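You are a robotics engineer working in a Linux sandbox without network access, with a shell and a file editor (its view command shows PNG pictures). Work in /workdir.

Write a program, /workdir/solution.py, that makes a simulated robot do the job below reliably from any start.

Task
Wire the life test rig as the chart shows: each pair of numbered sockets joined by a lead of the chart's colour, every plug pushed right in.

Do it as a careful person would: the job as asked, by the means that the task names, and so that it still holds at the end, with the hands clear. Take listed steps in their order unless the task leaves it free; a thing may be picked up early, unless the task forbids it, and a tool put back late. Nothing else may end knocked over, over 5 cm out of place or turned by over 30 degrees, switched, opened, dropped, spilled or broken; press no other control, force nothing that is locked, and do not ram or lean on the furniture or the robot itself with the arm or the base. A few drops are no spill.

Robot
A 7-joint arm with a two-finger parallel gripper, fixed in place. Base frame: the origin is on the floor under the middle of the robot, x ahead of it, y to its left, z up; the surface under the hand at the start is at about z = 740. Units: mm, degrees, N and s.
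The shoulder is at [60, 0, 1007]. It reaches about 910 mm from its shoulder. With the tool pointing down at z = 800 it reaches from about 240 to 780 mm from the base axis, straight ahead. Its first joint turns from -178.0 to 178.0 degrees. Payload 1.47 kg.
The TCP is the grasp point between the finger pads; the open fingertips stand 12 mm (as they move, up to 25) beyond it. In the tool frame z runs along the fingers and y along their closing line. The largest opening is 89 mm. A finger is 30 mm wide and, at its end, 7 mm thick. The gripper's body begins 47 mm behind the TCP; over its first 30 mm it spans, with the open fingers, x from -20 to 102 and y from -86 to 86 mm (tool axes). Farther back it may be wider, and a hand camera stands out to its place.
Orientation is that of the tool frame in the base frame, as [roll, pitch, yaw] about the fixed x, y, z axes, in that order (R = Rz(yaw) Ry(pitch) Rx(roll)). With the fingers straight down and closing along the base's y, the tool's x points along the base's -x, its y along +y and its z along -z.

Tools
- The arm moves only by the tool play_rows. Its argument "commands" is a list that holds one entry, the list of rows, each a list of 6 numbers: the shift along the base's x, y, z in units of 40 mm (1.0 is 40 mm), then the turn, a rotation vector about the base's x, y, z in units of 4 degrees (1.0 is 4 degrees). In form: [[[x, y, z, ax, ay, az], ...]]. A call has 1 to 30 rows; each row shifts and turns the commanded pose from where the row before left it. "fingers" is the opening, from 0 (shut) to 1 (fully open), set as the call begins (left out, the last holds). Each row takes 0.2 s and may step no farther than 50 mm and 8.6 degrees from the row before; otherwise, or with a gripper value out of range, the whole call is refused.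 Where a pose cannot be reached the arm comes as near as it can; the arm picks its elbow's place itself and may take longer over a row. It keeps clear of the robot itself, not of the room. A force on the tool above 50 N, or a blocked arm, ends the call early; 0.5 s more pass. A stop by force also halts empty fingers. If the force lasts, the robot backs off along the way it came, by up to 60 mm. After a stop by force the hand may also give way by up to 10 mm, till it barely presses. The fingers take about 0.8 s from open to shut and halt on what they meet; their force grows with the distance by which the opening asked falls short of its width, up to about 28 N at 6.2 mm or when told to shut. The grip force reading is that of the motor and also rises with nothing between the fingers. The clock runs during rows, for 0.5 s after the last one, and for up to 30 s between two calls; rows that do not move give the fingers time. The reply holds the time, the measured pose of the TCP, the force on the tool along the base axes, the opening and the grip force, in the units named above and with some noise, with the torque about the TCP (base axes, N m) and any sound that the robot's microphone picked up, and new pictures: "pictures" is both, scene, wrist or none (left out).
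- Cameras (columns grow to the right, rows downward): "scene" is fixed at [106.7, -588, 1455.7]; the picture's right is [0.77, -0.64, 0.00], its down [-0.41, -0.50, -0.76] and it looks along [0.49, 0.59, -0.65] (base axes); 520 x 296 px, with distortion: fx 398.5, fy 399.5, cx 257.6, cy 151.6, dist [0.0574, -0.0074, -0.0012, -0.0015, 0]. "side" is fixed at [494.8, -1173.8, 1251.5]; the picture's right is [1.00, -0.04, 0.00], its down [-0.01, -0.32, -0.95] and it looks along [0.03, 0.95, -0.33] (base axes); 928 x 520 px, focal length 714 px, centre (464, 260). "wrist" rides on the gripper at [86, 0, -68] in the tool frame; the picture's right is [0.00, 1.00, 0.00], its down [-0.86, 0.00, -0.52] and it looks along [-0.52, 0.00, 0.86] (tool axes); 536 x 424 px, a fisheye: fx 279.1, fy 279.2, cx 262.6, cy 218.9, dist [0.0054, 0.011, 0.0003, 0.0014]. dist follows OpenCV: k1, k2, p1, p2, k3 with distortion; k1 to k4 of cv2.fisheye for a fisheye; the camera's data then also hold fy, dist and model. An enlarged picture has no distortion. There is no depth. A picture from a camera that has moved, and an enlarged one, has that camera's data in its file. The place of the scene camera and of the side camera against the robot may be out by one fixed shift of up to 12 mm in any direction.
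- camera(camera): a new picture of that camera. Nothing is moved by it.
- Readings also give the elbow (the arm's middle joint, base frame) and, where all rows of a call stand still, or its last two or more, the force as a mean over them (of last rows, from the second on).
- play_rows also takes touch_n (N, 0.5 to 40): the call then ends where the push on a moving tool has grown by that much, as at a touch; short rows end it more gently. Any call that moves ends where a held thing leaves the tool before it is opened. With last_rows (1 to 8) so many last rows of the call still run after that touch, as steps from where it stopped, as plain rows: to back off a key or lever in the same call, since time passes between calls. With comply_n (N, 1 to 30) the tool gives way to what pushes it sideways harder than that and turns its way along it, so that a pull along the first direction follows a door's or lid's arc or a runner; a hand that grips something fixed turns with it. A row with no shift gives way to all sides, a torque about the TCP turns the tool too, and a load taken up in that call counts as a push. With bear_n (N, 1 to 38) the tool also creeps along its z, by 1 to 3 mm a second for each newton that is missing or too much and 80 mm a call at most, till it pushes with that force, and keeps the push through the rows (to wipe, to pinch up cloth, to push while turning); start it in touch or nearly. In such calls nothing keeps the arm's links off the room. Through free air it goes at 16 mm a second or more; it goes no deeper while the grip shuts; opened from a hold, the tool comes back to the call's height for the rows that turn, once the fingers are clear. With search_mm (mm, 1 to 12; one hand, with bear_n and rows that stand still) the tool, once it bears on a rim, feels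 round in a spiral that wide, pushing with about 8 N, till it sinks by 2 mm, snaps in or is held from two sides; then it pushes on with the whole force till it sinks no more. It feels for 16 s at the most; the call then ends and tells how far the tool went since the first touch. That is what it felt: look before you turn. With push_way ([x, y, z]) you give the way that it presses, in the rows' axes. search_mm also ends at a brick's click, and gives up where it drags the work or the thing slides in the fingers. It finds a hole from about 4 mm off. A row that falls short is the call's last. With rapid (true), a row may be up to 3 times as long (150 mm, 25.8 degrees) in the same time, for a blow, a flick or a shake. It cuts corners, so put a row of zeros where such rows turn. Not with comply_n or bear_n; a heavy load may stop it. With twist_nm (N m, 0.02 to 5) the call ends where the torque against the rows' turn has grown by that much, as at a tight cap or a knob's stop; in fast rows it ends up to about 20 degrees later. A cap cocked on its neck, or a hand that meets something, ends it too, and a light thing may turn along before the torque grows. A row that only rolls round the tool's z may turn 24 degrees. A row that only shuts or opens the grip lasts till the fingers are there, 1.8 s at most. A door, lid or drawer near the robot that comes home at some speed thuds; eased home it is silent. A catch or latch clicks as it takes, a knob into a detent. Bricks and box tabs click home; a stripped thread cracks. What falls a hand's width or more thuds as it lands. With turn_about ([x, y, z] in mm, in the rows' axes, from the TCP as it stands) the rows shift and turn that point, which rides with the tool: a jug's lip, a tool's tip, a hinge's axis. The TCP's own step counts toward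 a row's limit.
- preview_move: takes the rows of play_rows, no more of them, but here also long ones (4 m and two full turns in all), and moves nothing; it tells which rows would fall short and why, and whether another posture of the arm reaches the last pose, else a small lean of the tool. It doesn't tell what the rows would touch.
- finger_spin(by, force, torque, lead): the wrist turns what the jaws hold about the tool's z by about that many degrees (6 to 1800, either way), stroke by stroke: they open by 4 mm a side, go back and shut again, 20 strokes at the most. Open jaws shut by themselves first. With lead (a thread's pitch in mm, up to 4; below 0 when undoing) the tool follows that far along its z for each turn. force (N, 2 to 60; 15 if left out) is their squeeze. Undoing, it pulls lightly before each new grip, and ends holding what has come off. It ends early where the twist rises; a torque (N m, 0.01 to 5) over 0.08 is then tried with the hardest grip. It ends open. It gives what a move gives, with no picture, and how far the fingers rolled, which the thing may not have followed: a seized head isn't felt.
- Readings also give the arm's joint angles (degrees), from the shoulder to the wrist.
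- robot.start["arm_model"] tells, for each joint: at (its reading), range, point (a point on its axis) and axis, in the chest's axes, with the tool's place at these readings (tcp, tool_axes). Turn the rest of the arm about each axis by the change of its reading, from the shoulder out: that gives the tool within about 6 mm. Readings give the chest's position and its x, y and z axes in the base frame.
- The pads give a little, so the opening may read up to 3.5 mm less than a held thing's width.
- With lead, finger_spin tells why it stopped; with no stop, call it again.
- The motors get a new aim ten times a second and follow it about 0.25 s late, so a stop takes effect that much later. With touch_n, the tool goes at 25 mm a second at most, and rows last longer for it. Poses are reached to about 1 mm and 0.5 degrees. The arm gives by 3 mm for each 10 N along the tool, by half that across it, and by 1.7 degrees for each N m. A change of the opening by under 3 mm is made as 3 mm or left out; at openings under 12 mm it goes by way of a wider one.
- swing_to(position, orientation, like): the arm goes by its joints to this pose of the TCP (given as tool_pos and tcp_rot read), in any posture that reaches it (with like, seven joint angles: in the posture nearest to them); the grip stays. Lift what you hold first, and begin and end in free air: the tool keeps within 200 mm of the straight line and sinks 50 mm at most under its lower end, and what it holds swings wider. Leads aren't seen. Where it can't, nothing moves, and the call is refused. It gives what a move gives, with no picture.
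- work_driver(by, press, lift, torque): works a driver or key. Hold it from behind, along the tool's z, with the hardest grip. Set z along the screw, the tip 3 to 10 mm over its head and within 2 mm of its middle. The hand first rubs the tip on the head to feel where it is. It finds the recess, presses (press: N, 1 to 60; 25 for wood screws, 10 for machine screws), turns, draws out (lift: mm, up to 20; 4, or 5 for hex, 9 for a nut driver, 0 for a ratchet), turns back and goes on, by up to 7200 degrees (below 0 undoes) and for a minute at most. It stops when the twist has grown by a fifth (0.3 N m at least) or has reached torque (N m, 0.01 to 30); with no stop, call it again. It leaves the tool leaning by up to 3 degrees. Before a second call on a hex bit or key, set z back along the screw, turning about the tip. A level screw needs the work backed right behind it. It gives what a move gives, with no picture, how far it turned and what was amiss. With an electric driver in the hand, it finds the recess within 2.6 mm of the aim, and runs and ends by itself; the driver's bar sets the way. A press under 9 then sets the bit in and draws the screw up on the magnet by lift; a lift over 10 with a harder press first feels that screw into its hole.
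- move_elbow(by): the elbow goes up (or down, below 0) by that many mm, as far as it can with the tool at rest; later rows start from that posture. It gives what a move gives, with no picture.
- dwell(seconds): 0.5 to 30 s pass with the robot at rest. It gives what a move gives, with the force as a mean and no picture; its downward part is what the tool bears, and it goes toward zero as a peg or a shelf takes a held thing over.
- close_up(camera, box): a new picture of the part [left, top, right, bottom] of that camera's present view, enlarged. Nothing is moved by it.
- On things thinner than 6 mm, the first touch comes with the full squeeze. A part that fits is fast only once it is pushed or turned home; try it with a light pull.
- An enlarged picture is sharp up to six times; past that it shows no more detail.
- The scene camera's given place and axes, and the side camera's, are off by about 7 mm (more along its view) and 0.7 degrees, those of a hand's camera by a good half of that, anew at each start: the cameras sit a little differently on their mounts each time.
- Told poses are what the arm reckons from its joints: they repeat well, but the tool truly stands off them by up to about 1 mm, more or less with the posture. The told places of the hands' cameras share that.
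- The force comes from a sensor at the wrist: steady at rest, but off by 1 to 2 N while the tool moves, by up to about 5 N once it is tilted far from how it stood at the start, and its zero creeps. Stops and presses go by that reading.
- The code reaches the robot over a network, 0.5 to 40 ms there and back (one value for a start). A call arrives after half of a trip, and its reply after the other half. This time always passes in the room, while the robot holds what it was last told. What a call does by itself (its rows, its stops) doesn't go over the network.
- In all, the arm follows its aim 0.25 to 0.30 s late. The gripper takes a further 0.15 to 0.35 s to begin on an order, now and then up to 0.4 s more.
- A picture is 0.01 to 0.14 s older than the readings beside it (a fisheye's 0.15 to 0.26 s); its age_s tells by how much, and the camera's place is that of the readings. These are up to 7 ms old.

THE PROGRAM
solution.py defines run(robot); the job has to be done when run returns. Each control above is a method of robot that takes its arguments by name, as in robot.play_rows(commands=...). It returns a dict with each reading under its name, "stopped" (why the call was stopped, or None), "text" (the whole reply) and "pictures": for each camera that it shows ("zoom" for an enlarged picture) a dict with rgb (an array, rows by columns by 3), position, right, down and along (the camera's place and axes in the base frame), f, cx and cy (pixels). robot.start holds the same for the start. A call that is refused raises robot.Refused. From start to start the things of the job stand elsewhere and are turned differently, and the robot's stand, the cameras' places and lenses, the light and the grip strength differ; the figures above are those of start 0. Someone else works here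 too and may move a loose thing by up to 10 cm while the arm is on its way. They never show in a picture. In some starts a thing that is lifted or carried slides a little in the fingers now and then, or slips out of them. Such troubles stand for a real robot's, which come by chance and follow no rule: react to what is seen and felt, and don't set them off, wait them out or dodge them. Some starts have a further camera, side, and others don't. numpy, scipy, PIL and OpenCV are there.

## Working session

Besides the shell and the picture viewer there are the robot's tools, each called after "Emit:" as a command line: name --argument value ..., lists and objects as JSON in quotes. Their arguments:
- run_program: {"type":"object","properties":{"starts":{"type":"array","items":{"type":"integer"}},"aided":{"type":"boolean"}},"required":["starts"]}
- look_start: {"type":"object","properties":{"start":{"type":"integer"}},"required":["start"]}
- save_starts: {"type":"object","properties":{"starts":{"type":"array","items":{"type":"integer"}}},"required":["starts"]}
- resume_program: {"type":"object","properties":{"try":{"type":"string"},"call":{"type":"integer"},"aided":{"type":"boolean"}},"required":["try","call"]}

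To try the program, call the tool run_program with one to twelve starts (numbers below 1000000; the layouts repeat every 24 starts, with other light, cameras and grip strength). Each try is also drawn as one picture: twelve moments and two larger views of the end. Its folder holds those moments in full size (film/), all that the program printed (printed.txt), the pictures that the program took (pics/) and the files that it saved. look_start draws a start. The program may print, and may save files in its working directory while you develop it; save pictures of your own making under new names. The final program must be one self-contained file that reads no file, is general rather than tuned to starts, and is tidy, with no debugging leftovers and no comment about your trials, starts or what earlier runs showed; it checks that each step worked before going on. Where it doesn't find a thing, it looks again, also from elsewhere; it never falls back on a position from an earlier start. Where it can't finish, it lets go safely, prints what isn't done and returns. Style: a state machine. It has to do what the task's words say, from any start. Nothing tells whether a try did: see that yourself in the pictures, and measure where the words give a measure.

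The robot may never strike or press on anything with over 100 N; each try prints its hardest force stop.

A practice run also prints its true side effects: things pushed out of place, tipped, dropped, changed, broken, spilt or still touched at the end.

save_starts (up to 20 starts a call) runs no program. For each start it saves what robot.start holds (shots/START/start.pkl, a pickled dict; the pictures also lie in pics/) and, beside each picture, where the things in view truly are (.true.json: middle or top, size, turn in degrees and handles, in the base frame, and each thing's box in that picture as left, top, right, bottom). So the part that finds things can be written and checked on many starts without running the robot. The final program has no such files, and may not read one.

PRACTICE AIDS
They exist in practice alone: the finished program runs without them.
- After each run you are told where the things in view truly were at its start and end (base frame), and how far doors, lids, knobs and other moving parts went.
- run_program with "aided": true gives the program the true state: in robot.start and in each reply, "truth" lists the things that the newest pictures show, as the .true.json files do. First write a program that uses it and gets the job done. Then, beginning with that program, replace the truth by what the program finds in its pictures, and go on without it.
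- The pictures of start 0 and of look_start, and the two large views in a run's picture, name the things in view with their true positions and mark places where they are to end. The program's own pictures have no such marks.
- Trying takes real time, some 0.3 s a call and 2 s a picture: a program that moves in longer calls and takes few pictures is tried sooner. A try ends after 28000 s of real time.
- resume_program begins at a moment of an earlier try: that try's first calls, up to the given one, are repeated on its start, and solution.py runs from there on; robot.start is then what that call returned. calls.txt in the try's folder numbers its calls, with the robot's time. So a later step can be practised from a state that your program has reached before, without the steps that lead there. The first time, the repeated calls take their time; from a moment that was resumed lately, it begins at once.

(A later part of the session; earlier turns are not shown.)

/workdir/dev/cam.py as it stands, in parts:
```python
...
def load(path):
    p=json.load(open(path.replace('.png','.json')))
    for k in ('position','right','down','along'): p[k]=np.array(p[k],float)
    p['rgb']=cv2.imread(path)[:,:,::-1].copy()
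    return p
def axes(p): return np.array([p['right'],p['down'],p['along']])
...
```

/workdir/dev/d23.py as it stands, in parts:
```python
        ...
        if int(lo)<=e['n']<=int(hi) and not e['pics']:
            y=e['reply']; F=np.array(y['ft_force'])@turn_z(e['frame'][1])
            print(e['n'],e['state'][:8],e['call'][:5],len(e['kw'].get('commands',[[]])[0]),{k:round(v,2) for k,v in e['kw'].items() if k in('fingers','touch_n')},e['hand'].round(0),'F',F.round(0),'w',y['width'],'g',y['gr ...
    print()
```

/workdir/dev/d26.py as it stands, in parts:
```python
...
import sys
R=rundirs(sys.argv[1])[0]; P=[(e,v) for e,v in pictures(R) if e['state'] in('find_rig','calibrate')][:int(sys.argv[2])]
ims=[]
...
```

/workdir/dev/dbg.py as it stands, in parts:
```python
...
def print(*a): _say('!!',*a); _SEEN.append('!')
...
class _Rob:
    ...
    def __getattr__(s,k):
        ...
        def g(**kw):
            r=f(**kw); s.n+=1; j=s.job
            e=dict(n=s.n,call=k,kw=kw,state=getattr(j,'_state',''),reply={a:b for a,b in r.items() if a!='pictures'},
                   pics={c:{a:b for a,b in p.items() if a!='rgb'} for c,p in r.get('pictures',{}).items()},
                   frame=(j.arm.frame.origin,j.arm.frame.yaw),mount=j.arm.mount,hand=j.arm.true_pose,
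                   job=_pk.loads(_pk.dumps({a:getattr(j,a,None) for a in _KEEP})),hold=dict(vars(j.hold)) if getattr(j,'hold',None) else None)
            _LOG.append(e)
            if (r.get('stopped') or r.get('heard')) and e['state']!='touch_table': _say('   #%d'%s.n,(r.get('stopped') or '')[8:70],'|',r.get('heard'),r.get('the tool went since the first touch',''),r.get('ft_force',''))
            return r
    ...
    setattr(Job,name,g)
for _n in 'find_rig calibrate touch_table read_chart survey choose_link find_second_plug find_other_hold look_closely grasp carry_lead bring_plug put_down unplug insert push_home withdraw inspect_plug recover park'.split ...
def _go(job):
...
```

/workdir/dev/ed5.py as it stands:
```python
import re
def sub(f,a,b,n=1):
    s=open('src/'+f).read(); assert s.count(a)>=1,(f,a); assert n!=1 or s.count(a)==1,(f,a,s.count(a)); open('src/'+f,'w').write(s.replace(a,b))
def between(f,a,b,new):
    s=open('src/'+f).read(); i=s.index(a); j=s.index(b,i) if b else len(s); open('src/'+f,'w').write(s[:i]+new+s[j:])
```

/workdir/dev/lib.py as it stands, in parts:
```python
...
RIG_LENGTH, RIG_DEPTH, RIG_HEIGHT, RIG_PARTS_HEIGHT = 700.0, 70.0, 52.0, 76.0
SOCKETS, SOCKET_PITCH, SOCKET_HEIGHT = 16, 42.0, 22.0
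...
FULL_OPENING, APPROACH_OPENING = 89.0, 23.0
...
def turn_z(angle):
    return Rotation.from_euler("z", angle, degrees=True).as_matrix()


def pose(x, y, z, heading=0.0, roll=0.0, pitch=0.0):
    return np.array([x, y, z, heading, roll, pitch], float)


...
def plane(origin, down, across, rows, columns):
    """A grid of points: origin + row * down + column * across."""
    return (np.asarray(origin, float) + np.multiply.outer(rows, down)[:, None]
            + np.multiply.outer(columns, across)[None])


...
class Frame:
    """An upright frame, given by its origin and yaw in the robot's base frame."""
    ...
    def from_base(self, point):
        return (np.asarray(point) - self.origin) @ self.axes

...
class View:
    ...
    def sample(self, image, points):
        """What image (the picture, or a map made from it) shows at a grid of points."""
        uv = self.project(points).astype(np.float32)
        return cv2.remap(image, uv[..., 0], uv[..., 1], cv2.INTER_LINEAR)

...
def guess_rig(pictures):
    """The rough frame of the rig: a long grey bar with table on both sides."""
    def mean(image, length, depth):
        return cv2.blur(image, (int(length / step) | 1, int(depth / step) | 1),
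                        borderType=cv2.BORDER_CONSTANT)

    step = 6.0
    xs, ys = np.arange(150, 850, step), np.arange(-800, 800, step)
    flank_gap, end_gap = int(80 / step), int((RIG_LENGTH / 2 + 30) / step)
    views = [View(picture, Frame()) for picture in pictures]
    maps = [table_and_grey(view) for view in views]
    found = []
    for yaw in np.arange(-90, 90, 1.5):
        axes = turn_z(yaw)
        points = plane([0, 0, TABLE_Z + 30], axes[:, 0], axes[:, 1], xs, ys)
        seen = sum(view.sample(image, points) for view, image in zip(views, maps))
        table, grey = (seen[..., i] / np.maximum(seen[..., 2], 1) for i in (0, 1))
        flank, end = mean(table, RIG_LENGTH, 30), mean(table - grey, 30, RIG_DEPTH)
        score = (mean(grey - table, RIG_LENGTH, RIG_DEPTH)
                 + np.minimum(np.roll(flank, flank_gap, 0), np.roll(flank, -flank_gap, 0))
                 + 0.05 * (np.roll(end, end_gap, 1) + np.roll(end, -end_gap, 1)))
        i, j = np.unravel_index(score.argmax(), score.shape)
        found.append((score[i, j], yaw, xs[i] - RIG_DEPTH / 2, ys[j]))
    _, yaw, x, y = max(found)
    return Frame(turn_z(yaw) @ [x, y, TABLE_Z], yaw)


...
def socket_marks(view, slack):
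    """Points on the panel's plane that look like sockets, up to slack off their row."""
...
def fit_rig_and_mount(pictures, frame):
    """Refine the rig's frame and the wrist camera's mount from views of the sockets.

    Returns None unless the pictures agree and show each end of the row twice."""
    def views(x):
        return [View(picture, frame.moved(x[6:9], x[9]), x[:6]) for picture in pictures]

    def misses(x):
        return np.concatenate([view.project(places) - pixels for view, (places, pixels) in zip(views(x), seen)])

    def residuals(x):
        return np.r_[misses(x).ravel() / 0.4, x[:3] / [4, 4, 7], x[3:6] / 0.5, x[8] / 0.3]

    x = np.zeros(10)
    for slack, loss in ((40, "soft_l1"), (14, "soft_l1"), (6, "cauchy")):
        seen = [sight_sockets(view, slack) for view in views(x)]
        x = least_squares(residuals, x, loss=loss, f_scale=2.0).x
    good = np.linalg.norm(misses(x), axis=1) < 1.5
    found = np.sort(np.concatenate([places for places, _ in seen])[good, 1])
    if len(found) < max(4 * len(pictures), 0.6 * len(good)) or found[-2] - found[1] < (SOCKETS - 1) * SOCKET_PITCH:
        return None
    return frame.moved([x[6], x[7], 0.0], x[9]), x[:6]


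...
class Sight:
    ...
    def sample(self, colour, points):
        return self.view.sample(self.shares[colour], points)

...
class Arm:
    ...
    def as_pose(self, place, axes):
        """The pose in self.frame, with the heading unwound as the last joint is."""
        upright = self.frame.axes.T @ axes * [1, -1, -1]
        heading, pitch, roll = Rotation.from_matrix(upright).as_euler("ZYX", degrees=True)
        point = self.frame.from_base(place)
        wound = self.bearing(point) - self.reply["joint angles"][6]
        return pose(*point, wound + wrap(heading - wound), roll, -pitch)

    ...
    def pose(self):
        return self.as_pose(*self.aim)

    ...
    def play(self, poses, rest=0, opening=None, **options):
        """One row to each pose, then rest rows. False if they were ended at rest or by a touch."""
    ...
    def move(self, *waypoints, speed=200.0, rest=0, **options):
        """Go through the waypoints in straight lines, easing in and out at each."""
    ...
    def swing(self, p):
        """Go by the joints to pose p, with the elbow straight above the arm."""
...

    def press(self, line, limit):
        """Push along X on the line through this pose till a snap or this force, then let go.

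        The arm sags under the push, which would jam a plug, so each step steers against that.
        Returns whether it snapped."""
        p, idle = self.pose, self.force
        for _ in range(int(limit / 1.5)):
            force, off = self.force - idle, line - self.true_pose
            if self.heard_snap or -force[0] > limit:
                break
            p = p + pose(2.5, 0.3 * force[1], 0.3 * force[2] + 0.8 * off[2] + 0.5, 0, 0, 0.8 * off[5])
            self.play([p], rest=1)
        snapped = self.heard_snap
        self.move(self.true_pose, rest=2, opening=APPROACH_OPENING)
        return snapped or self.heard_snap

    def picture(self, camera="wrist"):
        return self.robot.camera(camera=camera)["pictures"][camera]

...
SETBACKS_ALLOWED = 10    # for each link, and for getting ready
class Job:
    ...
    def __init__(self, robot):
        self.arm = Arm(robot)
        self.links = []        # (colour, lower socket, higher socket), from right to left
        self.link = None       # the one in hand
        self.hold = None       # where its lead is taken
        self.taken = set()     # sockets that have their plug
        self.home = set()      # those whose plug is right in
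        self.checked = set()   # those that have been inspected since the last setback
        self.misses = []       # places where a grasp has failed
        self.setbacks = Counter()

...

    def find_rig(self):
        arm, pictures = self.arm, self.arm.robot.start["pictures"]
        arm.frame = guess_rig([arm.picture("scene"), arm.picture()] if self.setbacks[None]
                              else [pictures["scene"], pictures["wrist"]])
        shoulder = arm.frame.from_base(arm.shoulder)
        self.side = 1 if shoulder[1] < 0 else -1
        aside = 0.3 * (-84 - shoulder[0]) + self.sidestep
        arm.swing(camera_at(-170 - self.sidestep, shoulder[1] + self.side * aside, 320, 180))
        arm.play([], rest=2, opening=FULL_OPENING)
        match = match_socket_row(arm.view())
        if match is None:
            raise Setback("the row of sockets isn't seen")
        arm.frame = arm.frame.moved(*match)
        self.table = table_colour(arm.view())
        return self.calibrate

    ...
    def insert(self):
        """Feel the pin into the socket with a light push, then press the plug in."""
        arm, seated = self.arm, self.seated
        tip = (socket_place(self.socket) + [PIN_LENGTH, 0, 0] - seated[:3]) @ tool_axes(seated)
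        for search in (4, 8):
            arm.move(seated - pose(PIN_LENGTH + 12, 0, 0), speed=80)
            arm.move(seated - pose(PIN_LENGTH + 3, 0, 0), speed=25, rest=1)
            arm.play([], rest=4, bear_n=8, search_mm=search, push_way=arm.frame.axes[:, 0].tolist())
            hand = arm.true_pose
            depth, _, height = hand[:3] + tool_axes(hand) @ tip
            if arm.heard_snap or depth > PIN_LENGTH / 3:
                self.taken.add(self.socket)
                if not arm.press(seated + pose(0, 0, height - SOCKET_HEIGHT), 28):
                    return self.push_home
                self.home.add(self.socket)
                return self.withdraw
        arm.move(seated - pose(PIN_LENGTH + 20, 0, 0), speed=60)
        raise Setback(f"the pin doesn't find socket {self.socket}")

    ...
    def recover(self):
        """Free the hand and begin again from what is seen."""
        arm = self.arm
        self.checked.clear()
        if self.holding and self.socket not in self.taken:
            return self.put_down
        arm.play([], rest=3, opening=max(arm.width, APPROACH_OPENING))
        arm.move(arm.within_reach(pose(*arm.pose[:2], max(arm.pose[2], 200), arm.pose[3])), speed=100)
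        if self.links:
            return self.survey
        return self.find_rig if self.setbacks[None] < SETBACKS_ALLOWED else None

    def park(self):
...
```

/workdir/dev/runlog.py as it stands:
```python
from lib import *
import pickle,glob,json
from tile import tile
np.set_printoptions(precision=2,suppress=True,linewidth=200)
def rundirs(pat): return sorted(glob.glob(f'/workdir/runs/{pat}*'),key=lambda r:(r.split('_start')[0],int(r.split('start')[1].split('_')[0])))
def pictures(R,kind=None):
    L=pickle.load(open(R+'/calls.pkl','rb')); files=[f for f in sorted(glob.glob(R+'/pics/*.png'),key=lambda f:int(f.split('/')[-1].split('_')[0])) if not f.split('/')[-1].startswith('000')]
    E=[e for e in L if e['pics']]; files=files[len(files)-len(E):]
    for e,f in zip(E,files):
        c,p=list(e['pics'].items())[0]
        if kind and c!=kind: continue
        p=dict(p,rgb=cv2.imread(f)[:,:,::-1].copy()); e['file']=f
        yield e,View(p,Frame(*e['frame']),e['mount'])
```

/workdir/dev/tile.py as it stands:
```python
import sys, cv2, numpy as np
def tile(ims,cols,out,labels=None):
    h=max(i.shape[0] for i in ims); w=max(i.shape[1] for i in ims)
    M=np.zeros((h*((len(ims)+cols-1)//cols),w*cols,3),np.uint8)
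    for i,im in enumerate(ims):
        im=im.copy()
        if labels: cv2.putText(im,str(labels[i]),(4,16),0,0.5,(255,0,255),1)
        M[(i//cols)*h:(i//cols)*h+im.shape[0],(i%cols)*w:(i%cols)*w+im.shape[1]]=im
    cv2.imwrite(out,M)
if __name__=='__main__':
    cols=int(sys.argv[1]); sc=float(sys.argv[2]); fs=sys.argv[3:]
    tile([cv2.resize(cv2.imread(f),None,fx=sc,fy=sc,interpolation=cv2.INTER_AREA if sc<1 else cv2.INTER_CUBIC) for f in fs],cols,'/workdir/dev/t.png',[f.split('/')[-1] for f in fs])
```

View /workdir/dev/t.png

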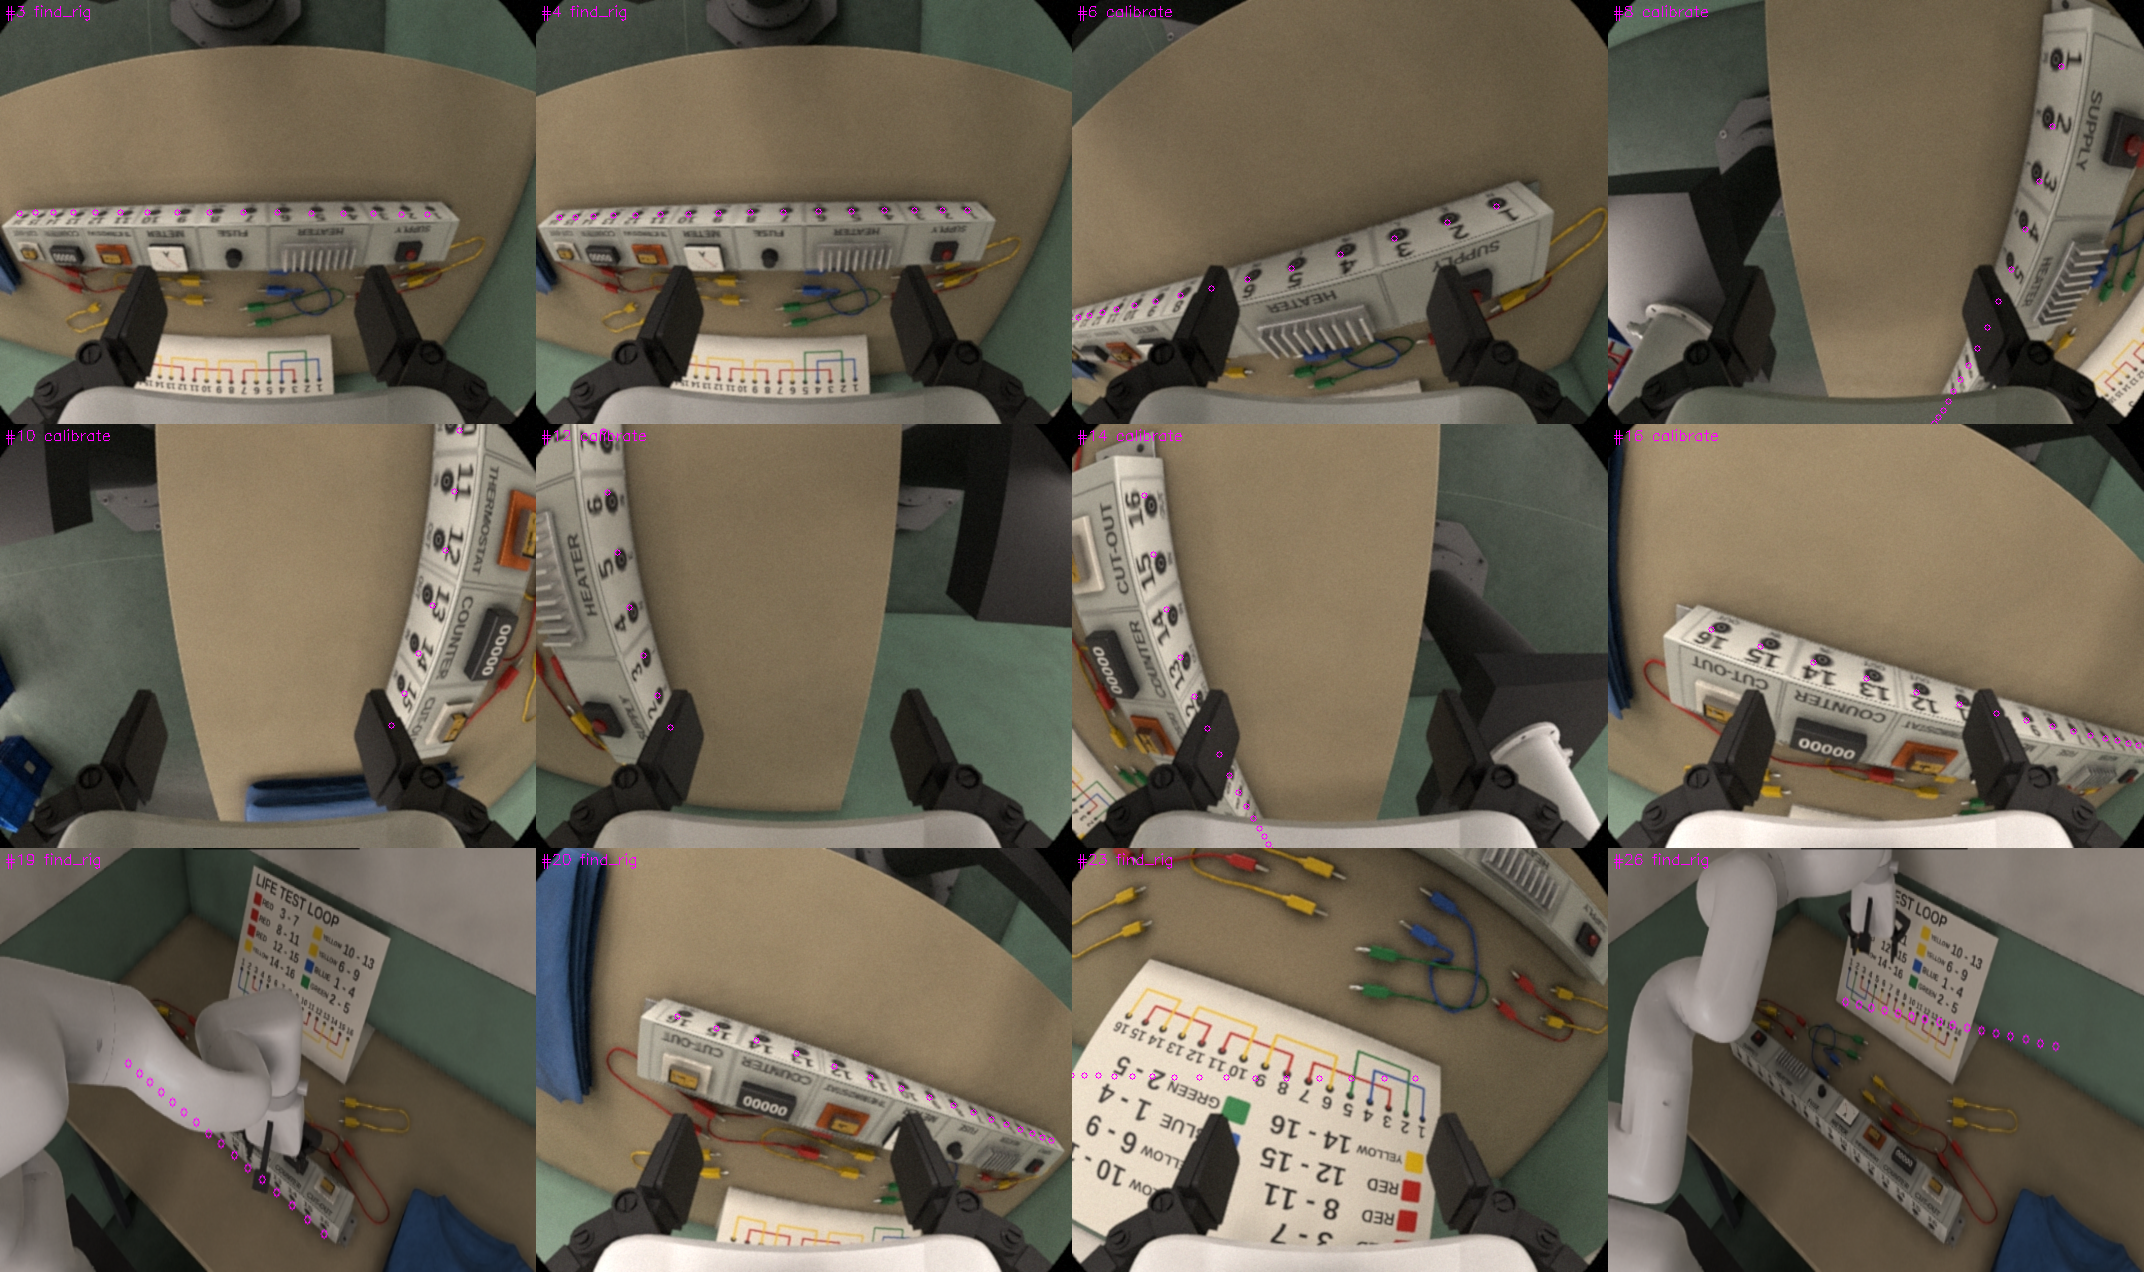

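```bash
cd /workdir/dev; cat > t_cal4.py <<'E'
from runlog import *
import sys,lib,inspect
src=inspect.getsource(lib.fit_rig_and_mount).replace("    if len(found) <","    global DBG; DBG=dict(x=x,seen=seen,good=good,m=misses(x),views=views(x))\n    if len(found) <")
exec(src,vars(lib))
for a in sys.argv[2:]:
  for R in rundirs(a):
    P=[(e,v) for e,v in pictures(R) if e['state']=='calibrate']
    for k in range(0,len(P),6):
        g=P[k:k+6]; r=lib.fit_rig_and_mount([v.picture for e,v in g],Frame(*g[0][0]['frame'])); D=lib.DBG
        n=np.concatenate([np.round(8.5-p[:,1]/42) for p,_ in D['seen']]).astype(int); m=np.linalg.norm(D['m'],axis=1)
        print(R[-13:],'OK ' if r else 'BAD',D['x'].round(1),f"{D['good'].sum()}/{len(m)} med {np.median(m):.2f}",'s1',m[n==1].round(1),'s16',m[n==16].round(1), r and (r[0].origin[:2].round(1),round(r[0].yaw,2)))
        if sys.argv[1]=='p' and k==0:
            ims=[]
            for v,(pl,px) in zip(D['views'],D['seen']):
                zs,ys=np.arange(55,-5,-.4),np.arange(360,-360,-.4); im=v.sample(v.rgb,plane([0,0,0],[0,0,1],[0,1,0],zs,ys))[:,:,::-1].copy()
                for q in socket_marks(v,6): cv2.drawMarker(im,(int((360-q[1])/.4),int((55-q[2])/.4)),(0,255,0),markerSize=9)
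                for q in pl: cv2.circle(im,(int((360-q[1])/.4),int((55-q[2])/.4)),20,(255,0,255))
                ims.append(im)
            cv2.imwrite('t.png',np.vstack(ims))
E
python3 t_cal4.py p 025_start31; python3 t_cal4.py n 025_start2 025_start4 025_start1 025_start30 025_start34 | cut -c1-160
```

```text
s/025_start31 BAD [-0.3  2.2 -5.6  0.  -0.3 -0.3 -0.6  5.7 -0.  -0.4] 36/43 med 0.74 s1 [0.7 0.3] s16 [3.2 1.9 1.2] None
s/025_start31 BAD [-0.3  1.2 -5.4  0.2 -0.3 -0.2 -1.   4.7 -0.  -0.2] 32/46 med 0.88 s1 [1.2 0.8] s16 [1.7 1.4 2.6] None
s/025_start31 BAD [-0.3  1.8 -5.8  0.1 -0.3 -0.3 -0.2  5.2 -0.  -0.4] 37/45 med 0.65 s1 [0.5 0.5 1.3] s16 [2.  0.7] None
s/025_start31 BAD [-0.2  1.6 -5.6  0.1 -0.3 -0.3 -0.6  5.7 -0.  -0.4] 38/45 med 0.69 s1 [0.7 0.5 1.5] s16 [1.6 0.7] None
s/025_start31 OK  [ 0.1  1.9 -5.9  0.1 -0.2 -0.3 -0.2  5.3 -0.  -0.4] 39/42 med 0.75 s1 [0.8 0.6 1.2] s16 [0.9 0.7] (array([451.3,  15.3]), 1.07)
s/025_start24 OK  [ 1.3 -1.4  1.7 -0.1  0.1 -0.3 -1.4  1.   0.  -0.4] 39/44 med 0.48 s1 [1.  0.8] s16 [0.4 0.4] (array([465.7,  30. ]), 6.23)
025_start2002 OK  [-0.1  3.2 -4.5  0.3 -0.4  0.3  2.1  3.3 -0.   0.3] 38/40 med 0.28 s1 [0.1 0.1] s16 [0.7 0.2] (array([490.7,  86.5]), 3.08)
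s/025_start42 OK  [ 0.3 -0.6 -6.1  0.2 -0.2 -0.  -3.   2.3 -0.   0. ] 40/45 med 0.41 s1 [0.5 0.4] s16 [1.6 0.4 0.4] (array([467.2,  58.9]), -4.69)
s/025_start43 OK  [ 1.3  3.6  1.8 -0.4  0.1 -0.2  1.6  1.1  0.  -0.2] 39/44 med 0.37 s1 [0.5 1. ] s16 [3.1 0.1 0.4] (array([460.4,  67.8]), 2.72)
s/025_start44 OK  [ 2.1 -3.4 -1.8  0.   0.5 -0.3 -3.1 -1.8  0.  -0.3] 40/44 med 0.33 s1 [0.3 0.3] s16 [4.4 0.7 0.3] (array([472.3, 124.3]), 1.47)
s/025_start46 OK  [ 3.   0.1  2.9  0.1 -0.4 -0.2  2.6  7.7 -0.  -0.1] 40/46 med 0.30 s1 [0.6 0.3] s16 [2.3 0.5 0.1] (array([467.5,  51.8]), 4.54)
s/025_start47 OK  [ 2.1 -1.  -2.2 -0.4  0.1 -0.  -4.7  1.1  0.  -0. ] 40/42 med 0.30 s1 [0.5 0.5] s16 [0.9 0.1] (array([ 357.5, -331.3]), -46.18)
025_start4005 OK  [-0.2 -3.9  5.9  0.3 -0.1  0.1  1.8  0.3  0.   0.1] 39/43 med 0.24 s1 [0.7 0.1] s16 [0.3 0.7] (array([462.4, 118.1]), 2.19)
025_start1001 OK  [ 1.3 -1.1 -6.7 -0.1 -0.4  0.  -4.3  6.3 -0.   0. ] 39/43 med 0.25 s1 [0.3 0.3] s16 [5.2 0.3 0.3] (array([ 379.4, -309.6]), -46.57)
025_start3003 OK  [-0.5 -1.2 -2.7 -0.1 -0.3 -0.  -3.3  2.9  0.   0. ] 40/42 med 0.54 s1 [0.8 0.6] s16 [0.6 1.1] (array([465.7,  15.3]), 2.93)
s/025_start34 OK  [-2.3  2.2 -1.5  0.1  0.2 -0.   1.2 -3.9 -0.  -0.1] 40/44 med 0.21 s1 [0.5 0.4 3.1] s16 [0.4 0.2] (array([490.6,  86.7]), 3.04)
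```

View /workdir/dev/t.png

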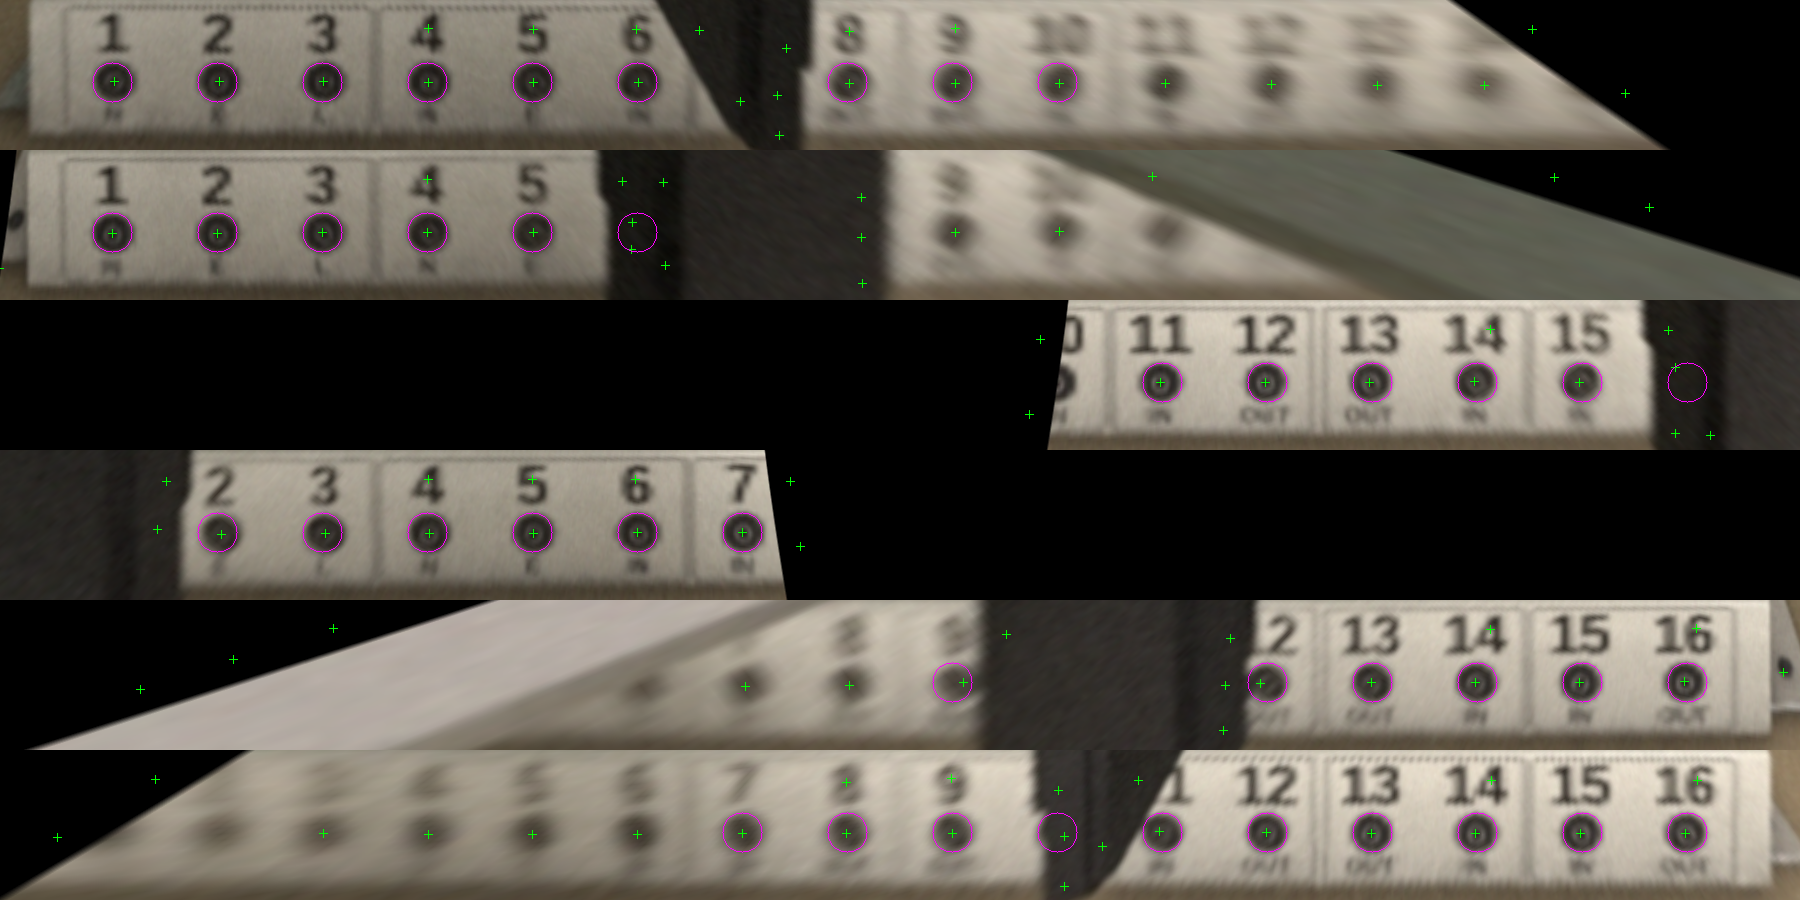

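```bash
cd /workdir/dev; python3 - <<'E'
from runlog import *
import collections,re
c=collections.Counter()
for R in rundirs('02[2-5]'):
    L=pickle.load(open(R+'/calls.pkl','rb'))
    for i,e in enumerate(L):
        if 'search_mm' in e['kw']:
            y=e['reply']; c[re.sub(r'\d+','N',y['stopped'] or 'None')]+=1
            if not y['stopped']:
                F=lambda e:(np.array(e['reply']['ft_force'])@turn_z(e['frame'][1])).round()
                print(R[-11:],e['n'],'dt %.1f'%(y['time_s']-L[i-1]['reply']['time_s']),y.get('the tool went since the first touch'),F(e),(L[i+1]['hand']-e['hand']).round(1),np.round(y['joint angles']).astype(int))
                if R.endswith('46'): print(y['text'])
for k,v in c.items(): print(v,k)
E
```

```text
023_start12 479 dt 17.6 [6.9, 1.5, 0.3] [-16.  -3.   5.] [13.9  1.5 -0.4  0.1 -2.3 -0.9] [ 64  26 -18 116  10  41  35]
/024_start0 190 dt 17.5 [0.3, -0.2, -0.1] [-10.   2.   2.] [ 2.6 -1.  -1.5  0.1  0.6 -1.1] [-28  18  -3 128   2  35 -39]
/024_start0 193 dt 16.8 [1.2, 0.2, 8.3] [-9.  6.  5.] [ 1.3  0.2  7.9  0.5  0.3 -0. ] [-28  17  -4 128   2  36 -40]
/024_start7 467 dt 17.2 [0.2, -0.4, -0.4] [-9.  1.  2.] [ 0.1 -0.2 -1.1  0.1 -0.6 -0.1] [ 59   2 -52 152   2  27   4]
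/024_start7 470 dt 16.8 [0.1, -1.6, 6.1] [-9.  3.  0.] [ 0.1 -1.9  6.1  0.5  0.2  0.1] [ 56   0 -51 152   0  28   4]
024_start10 77 dt 17.3 [0.3, 0.0, 0.3] [-9.  2.  1.] [ 5.5 -0.6 -0.8  0.2  1.3 -1.1] [-31  19   2 127   0  36 -33]
024_start10 80 dt 16.8 [0.3, -1.8, 6.5] [-9.  3. -1.] [ 0.3 -1.7  6.4  0.3  0.3 -0.4] [-30  18   1 127  -1  36 -32]
024_start10 1137 dt 17.6 [0.4, -1.3, 0.8] [-7.  1. -3.] [ 8.1 -0.8  0.   0.1 -1.9 -0.8] [ 53  20 -17 126   8  37  28]
024_start10 1140 dt 16.7 [0.3, -1.3, 6.4] [-9.  4. -2.] [ 0.1 -1.3  6.3  0.4  0.2 -0.1] [ 52  19 -17 126   6  39  28]
024_start19 266 dt 17.5 [0.3, -0.6, -0.4] [-7.  1. -0.] [ 7.  -0.4 -1.2  0.2  2.8 -1. ] [-24  13  -6 135   6  34 -37]
024_start19 269 dt 16.7 [0.3, 6.8, 4.8] [-8.  1. -2.] [ 0.5  6.4  4.8 -0.1 -3.6 -1. ] [-19  11  -8 138  -1  32 -28]
024_start19 321 dt 17.3 [0.2, -0.8, -0.1] [-10.   1.   2.] [ 3.6 -0.7 -1.5  0.4  0.4 -1. ] [ 44   5 -49 149   8  28 -16]
024_start19 324 dt 16.8 [0.2, -1.0, 6.2] [-9.  3. -1.] [ 0.2 -0.7  6.2  0.2  0.1 -0.3] [ 43   4 -48 149   6  30 -13]
024_start23 321 dt 17.5 [-0.2, -0.6, 0.1] [-8.  1.  1.] [ 7.  -1.  -1.4  0.1  1.6 -1.1] [-69  17  -4 130   4  35 -30]
024_start23 324 dt 16.7 [4.7, 4.0, 6.0] [-8.  2. -2.] [ 0.4  6.3  6.3  0.1 -3.9 -0.6] [-63  15  -8 132  -4  33 -22]
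024_start23 439 dt 17.1 [1.5, -4.1, 5.3] [-11.   0.  12.] [ 5.4 -2.2  3.9  0.7  2.3 -0.3] [-21  11 -31 140  15  32 -18]
025_start46 242 dt 17.5 [7.9, -1.0, 1.5] [-12.  -1.   2.] [14.8 -2.3  0.8  0.5  3.4 -2.4] [ 45  14 -53 141  24  36 -32]
time_s: 504.3
tool_pos: [450.2, -56.2, 782.5]
tcp_rot: [-176.6, 2.4, 5.0]
ft_force: [-11.7, -1.5, 2.2]
mean force: [-7.65, -0.8, -0.44]
wrist_torque: [0.06, 0.14, 0.03]
width: 13.3
grip_force: 27.2
joint angles: [45.2, 13.8, -53.0, 140.9, 23.8, 36.2, -32.1]
elbow: [160.1, 42.0, 1284.2]
joints allow a turn about the tool's z of: [240.0, -150.0]
the tool went since the first touch: [7.9, -1.0, 1.5]
chest position: [-0.5, -0.1, 1007.0]
chest axes: [[1.0, 0.0, 0.0003], [0.0, 1.0, 0.0], [-0.0003, 0.0, 1.0]]
572 stopped in row N: it sank and bears again, or is held from two sides; the commanded pose is now the measured one
17 None
```

```bash
cd /workdir/dev; python3 - <<'E'
from ed5 import *
sub('30_rig.py','''    good = np.linalg.norm(misses(x), axis=1) < 1.5
    found = np.sort(np.concatenate([places for places, _ in seen])[good, 1])
    if len(found) < max(4 * len(pictures), 0.6 * len(good)) or found[-2] - found[1] < (SOCKETS - 1) * SOCKET_PITCH:
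''','''    miss = np.linalg.norm(misses(x), axis=1)
    found = np.sort(np.concatenate([places for places, _ in seen])[miss < 3, 1])
    if len(found) < 4 * len(pictures) or np.median(miss) > 1.4 or found[-2] - found[1] < (SOCKETS - 1) * SOCKET_PITCH:
''')
sub('60_arm.py','''    def press(self, line, limit):''','''    def feel_in(self, search):
        """Push lightly along X and feel round for a hole.

        The hand creeps as it feels, so its aim is only known again once a touch has stopped it."""
        if self.play([], rest=4, bear_n=8, search_mm=search, push_way=self.frame.axes[:, 0].tolist()):
            self.move(self.pose + pose(30, 0, 0), speed=10, touch_n=3)

    def press(self, line, limit):''')
f='70_job.py'
sub(f,'arm.play([], rest=4, bear_n=8, search_mm=search, push_way=arm.frame.axes[:, 0].tolist())','arm.feel_in(search)')
between(f,'    def find_rig','        shoulder = arm.frame','''    def find_rig(self):
        """Make out the rig from where the hand began, since the arm hides little of it there."""
        arm, pictures = self.arm, self.arm.robot.start["pictures"]
        if self.setbacks[None]:
            arm.swing(arm.as_pose(arm.start_place + [0, 3 * self.sidestep, 50], arm.start_axes))
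            arm.play([], rest=2, opening=FULL_OPENING)
            arm.frame = guess_rig([arm.picture(camera) for camera in pictures])
        else:
            arm.frame = guess_rig([pictures["scene"], pictures["wrist"]])
        return self.find_sockets

    def find_sockets(self):
        arm = self.arm
''')
sub(f,'''        return self.find_rig if self.setbacks[None] < SETBACKS_ALLOWED else None
''','''        if self.setbacks[None] >= SETBACKS_ALLOWED:
            return None
        return self.find_rig if self.table is None else self.find_sockets
''')
sub(f,'''        self.links = []  ''','''        self.table = None      # its colour, known once the sockets are found
        self.links = []  ''')
s=open('dbg.py').read().replace("'find_rig calibrate","'find_rig find_sockets calibrate"); open('dbg.py','w').write(s)
E
./build.sh; cat > t_guess.py <<'E'
from runlog import *
import lib,inspect,sys
src=inspect.getsource(lib.guess_rig).replace("        i, j = np.unr","        ALL.append((yaw,mean(grey - table, RIG_LENGTH, RIG_DEPTH),np.minimum(np.roll(flank, flank_gap, 0), np.roll(flank, -flank_gap, 0)),np.roll(end, end_gap, 1) + np.roll(end, -end_gap, 1)))\n        i, j = np.unr")
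exec(src,vars(lib))
def ev(name,pics):
    lib.ALL=[]; f=lib.guess_rig(pics); A,B,C=(np.array([a[k] for a in lib.ALL]) for k in(1,2,3)); out=''
    for w in(1,2):
        S=A+w*B+0.05*C; k,i,j=np.unravel_index(S.argmax(),S.shape); m=S.max(); T=S.copy(); T[max(k-10,0):k+11,max(i-20,0):i+21]=-9
        out+=f' | w{w} yaw {lib.ALL[k][0]:.1f} x {150+6*i-35} y {-800+6*j} s {m:.2f} (bar {A[k,i,j]:.2f}) next {T.max():.2f}'
    print(name,out)
for s in sys.argv[1:]:
    p=pickle.load(open(f'/workdir/shots/{s}/start.pkl','rb'))['pictures']; ev(s,[p['scene'],p['wrist']])
    if 'side' in p and int(s)%5==0: ev(' +side',list(p.values()))
P={e['n']:v.picture for e,v in pictures(rundirs('025_start31')[0])}
ev('retry',[P[19],P[20]]); ev('retry',[P[66],P[67]])
E
```

```text
1288 ../solution.py
```

Emit:
save_starts --starts '[120,121,122,123,124,125,126,127,128,129,130,131,132,133,134,135,137,140,142,143]'

```text
shots/120: start.pkl, pics/000_scene.true.json, pics/000_wrist.true.json, pics/000_side.true.json
shots/121: start.pkl, pics/000_scene.true.json, pics/000_wrist.true.json, pics/000_side.true.json
shots/122: start.pkl, pics/000_scene.true.json, pics/000_wrist.true.json, pics/000_side.true.json
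shots/123: start.pkl, pics/000_scene.true.json, pics/000_wrist.true.json, pics/000_side.true.json
shots/124: start.pkl, pics/000_scene.true.json, pics/000_wrist.true.json, pics/000_side.true.json
shots/125: start.pkl, pics/000_scene.true.json, pics/000_wrist.true.json, pics/000_side.true.json
shots/126: start.pkl, pics/000_scene.true.json, pics/000_wrist.true.json, pics/000_side.true.json
shots/127: start.pkl, pics/000_scene.true.json, pics/000_wrist.true.json, pics/000_side.true.json
shots/128: start.pkl, pics/000_scene.true.json, pics/000_wrist.true.json, pics/000_side.true.json
shots/129: start.pkl, pics/000_scene.true.json, pics/000_wrist.true.json, pics/000_side.true.json
shots/130: start.pkl, pics/000_scene.true.json, pics/000_wrist.true.json, pics/000_side.true.json
shots/131: start.pkl, pics/000_scene.true.json, pics/000_wrist.true.json, pics/000_side.true.json
shots/132: start.pkl, pics/000_scene.true.json, pics/000_wrist.true.json, pics/000_side.true.json
shots/133: start.pkl, pics/000_scene.true.json, pics/000_wrist.true.json, pics/000_side.true.json
shots/134: start.pkl, pics/000_scene.true.json, pics/000_wrist.true.json, pics/000_side.true.json
shots/135: start.pkl, pics/000_scene.true.json, pics/000_wrist.true.json, pics/000_side.true.json
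shots/137: start.pkl, pics/000_scene.true.json, pics/000_wrist.true.json, pics/000_side.true.json
shots/140: start.pkl, pics/000_scene.true.json, pics/000_wrist.true.json, pics/000_side.true.json
shots/142: start.pkl, pics/000_scene.true.json, pics/000_wrist.true.json, pics/000_side.true.json
shots/143: start.pkl, pics/000_scene.true.json, pics/000_wrist.true.json, pics/000_side.true.json
```

```bash
cd /workdir/dev; python3 t_guess.py 120 121 122 123 124 125 126 127 128 129 130 131 132 133 134 135 137 140 142 143
```

```text
120  | w1 yaw 6.0 x 469 y -26 s 1.35 (bar 0.63) next 1.04 | w2 yaw 4.5 x 475 y -14 s 2.07 (bar 0.60) next 1.44
 +side  | w1 yaw 4.5 x 475 y -38 s 1.27 (bar 0.51) next 1.02 | w2 yaw 4.5 x 475 y -38 s 2.01 (bar 0.51) next 1.46
121  | w1 yaw 3.0 x 463 y 58 s 1.16 (bar 0.57) next 0.90 | w2 yaw -4.5 x 463 y 208 s 1.72 (bar 0.39) next 1.34
122  | w1 yaw 6.0 x 445 y 10 s 1.34 (bar 0.58) next 0.98 | w2 yaw 6.0 x 445 y 16 s 2.05 (bar 0.58) next 1.38
123  | w1 yaw 1.5 x 457 y -26 s 1.24 (bar 0.67) next 0.73 | w2 yaw 1.5 x 457 y -38 s 1.79 (bar 0.66) next 1.31
124  | w1 yaw 0.0 x 463 y 10 s 1.17 (bar 0.50) next 0.92 | w2 yaw 0.0 x 469 y 10 s 1.80 (bar 0.47) next 1.55
125  | w1 yaw 1.5 x 457 y -8 s 1.33 (bar 0.54) next 0.88 | w2 yaw 1.5 x 457 y -26 s 2.10 (bar 0.53) next 1.54
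 +side  | w1 yaw 1.5 x 457 y -8 s 0.68 (bar 0.08) next 0.62 | w2 yaw 4.5 x 157 y -230 s 1.28 (bar -0.05) next 1.24
126  | w1 yaw -1.5 x 451 y 100 s 1.19 (bar 0.61) next 0.99 | w2 yaw 1.5 x 469 y 76 s 1.79 (bar 0.51) next 1.50
127  | w1 yaw 0.0 x 451 y -20 s 1.11 (bar 0.51) next 0.87 | w2 yaw 0.0 x 451 y -20 s 1.68 (bar 0.51) next 1.42
128  | w1 yaw -4.5 x 481 y 64 s 1.51 (bar 0.63) next 0.92 | w2 yaw -4.5 x 481 y 64 s 2.33 (bar 0.63) next 1.41
129  | w1 yaw -6.0 x 475 y 46 s 1.36 (bar 0.61) next 0.91 | w2 yaw -6.0 x 475 y 46 s 2.07 (bar 0.61) next 1.41
130  | w1 yaw -1.5 x 505 y 88 s 1.14 (bar 0.45) next 0.79 | w2 yaw 1.5 x 517 y 172 s 1.83 (bar 0.36) next 1.33
 +side  | w1 yaw -3.0 x 517 y 100 s 0.63 (bar 0.00) next 0.58 | w2 yaw -3.0 x 523 y 100 s 1.22 (bar -0.03) next 1.13
131  | w1 yaw -49.5 x 469 y 76 s 1.28 (bar 0.53) next 0.91 | w2 yaw -49.5 x 475 y 76 s 2.00 (bar 0.49) next 1.35
132  | w1 yaw 6.0 x 469 y 4 s 1.36 (bar 0.65) next 1.09 | w2 yaw 3.0 x 481 y 16 s 2.11 (bar 0.54) next 1.54
133  | w1 yaw 0.0 x 493 y 58 s 1.23 (bar 0.59) next 0.79 | w2 yaw -1.5 x 499 y 10 s 1.89 (bar 0.50) next 1.30
134  | w1 yaw 45.0 x 481 y 28 s 1.27 (bar 0.56) next 1.16 | w2 yaw 45.0 x 481 y 28 s 1.96 (bar 0.56) next 1.84
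135  | w1 yaw 4.5 x 517 y 40 s 1.37 (bar 0.57) next 0.77 | w2 yaw 3.0 x 517 y 58 s 2.11 (bar 0.55) next 1.36
 +side  | w1 yaw 3.0 x 517 y 46 s 1.28 (bar 0.58) next 0.72 | w2 yaw 3.0 x 517 y 46 s 1.96 (bar 0.58) next 1.31
137  | w1 yaw -48.0 x 487 y 70 s 1.29 (bar 0.59) next 0.89 | w2 yaw -49.5 x 493 y 82 s 1.98 (bar 0.53) next 1.39
140  | w1 yaw 0.0 x 457 y 118 s 1.41 (bar 0.64) next 0.92 | w2 yaw 1.5 x 463 y 100 s 2.16 (bar 0.61) next 1.37
 +side  | w1 yaw -1.5 x 469 y 118 s 1.31 (bar 0.56) next 0.81 | w2 yaw -3.0 x 475 y 112 s 2.04 (bar 0.46) next 1.46
142  | w1 yaw 4.5 x 457 y 16 s 1.26 (bar 0.59) next 1.12 | w2 yaw 3.0 x 469 y 46 s 1.96 (bar 0.51) next 1.53
143  | w1 yaw -48.0 x 481 y 52 s 1.32 (bar 0.56) next 0.79 | w2 yaw -48.0 x 481 y 52 s 2.07 (bar 0.56) next 1.39
retry  | w1 yaw 24.0 x 781 y -452 s 1.10 (bar 0.83) next 0.94 | w2 yaw 21.0 x 781 y -416 s 1.40 (bar 0.71) next 1.31
retry  | w1 yaw 27.0 x 781 y -452 s 1.07 (bar 0.84) next 0.95 | w2 yaw -42.0 x 457 y 448 s 1.36 (bar 0.45) next 1.33
```

```bash
cd /workdir/dev; cat > t_guess2.py <<'E'
from runlog import *
import lib,inspect,sys,re,os
src=inspect.getsource(lib.guess_rig).replace("        i, j = np.unr","        ALL.append((yaw,mean(grey - table, RIG_LENGTH, RIG_DEPTH),np.minimum(np.roll(flank, flank_gap, 0), np.roll(flank, -flank_gap, 0)),np.roll(end, end_gap, 1) + np.roll(end, -end_gap, 1)))\n        i, j = np.unr")
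exec(src,vars(lib))
TR={}
for f in sorted(glob.glob('/workdir/runs/*/trace.txt')):
    m=re.search(r'touch_table \[\s*(\S+)\s+(\S+)\s+\S+\s*\] (\S+)',open(f).read())
    if m: TR[int(re.search(r'start(\d+)',f)[1])%24]=[float(x) for x in m.groups()]
print(sorted(TR))
S_=[lambda A,B,C:A+B+.05*C, lambda A,B,C:(A+B+.05*C)*np.clip(np.minimum(A,B)/.3,0,1), lambda A,B,C:(A+B+.1*C)*np.clip(np.minimum(A,B)/.3,0,1),lambda A,B,C:(A+B+.1*C)*np.clip(np.minimum(A/.4,B/.5),0,1),lambda A,B,C:3*np.maximum(A+.1*C,0)*B]
out=[]
def ev(name,pics,lay):
    lib.ALL=[]; f=lib.guess_rig(pics); A,B,C=(np.array([a[k] for a in lib.ALL]) for k in(1,2,3)); o=[]
    for s in S_:
        S=s(A,B,C); k,i,j=np.unravel_index(S.argmax(),S.shape); m=S.max(); T=S.copy(); T[max(k-10,0):k+11,max(i-20,0):i+21]=-9
        yaw=lib.ALL[k][0]; t=TR.get(lay); g=turn_z(yaw)@[115+6*i,-800+6*j,0]
        err=Frame([*t[:2],0],t[2]).from_base(g)[:2] if t else [0,0]
        o.append([m,T.max()/m,*err,yaw-t[2] if t else 0])
    out.append(o); N.append(name)
N=[]
for s in sorted(map(int,os.listdir('/workdir/shots'))):
    p=pickle.load(open(f'/workdir/shots/{s}/start.pkl','rb'))['pictures']; ev(s,[p['scene'],p['wrist']],s%24)
O=np.array(out)
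for k in range(len(S_)): print(k,'min',O[:,k].min(0),'max',O[:,k].max(0),'std',O[:,k].std(0),'worst',[N[i] for i in np.argsort(-O[:,k,1])[:3]])
P={e['n']:v.picture for e,v in pictures(rundirs('025_start31')[0])}
ev('retry',[P[19],P[20]],7); print(np.array(out[-1]))
E
python3 t_guess2.py
```

```text
[0, 1, 2, 3, 4, 5, 6, 7, 8, 9, 10, 11, 12, 13, 14, 15, 16, 17, 18, 19, 20, 21, 22, 23]
0 min [  1.11   0.55 -19.11 -35.29  -4.54] max [ 1.51  0.91 15.87 36.87  3.28] std [ 0.09  0.09  7.3  14.88  1.4 ] worst [134, 142, 7]
1 min [  1.11   0.54 -19.11 -35.29  -4.54] max [ 1.51  0.91 15.87 36.87  3.28] std [ 0.09  0.09  7.3  14.88  1.4 ] worst [134, 142, 7]
2 min [  1.14   0.53 -19.11 -40.55  -4.54] max [ 1.56  0.89 15.4  52.97  3.28] std [ 0.09  0.09  7.22 17.68  1.5 ] worst [142, 134, 7]
3 min [  1.14   0.4  -19.11 -40.55  -4.54] max [ 1.56  0.88 15.4  52.97  3.28] std [ 0.09  0.11  7.22 17.68  1.5 ] worst [134, 126, 142]
4 min [  0.97   0.29 -19.11 -40.87  -4.54] max [ 1.81  0.75 15.4  52.97  3.28] std [ 0.19  0.11  7.38 17.97  1.53] worst [134, 142, 7]
[[   1.1     0.85  443.88 -118.87   22.93]
 [   1.09    0.87  434.07 -125.52   21.43]
 [   1.1     0.87  434.07 -125.52   21.43]
 [   0.73    0.97  428.61 -143.02   19.93]
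 [   0.74    0.88  422.9  -129.9    21.43]]
```

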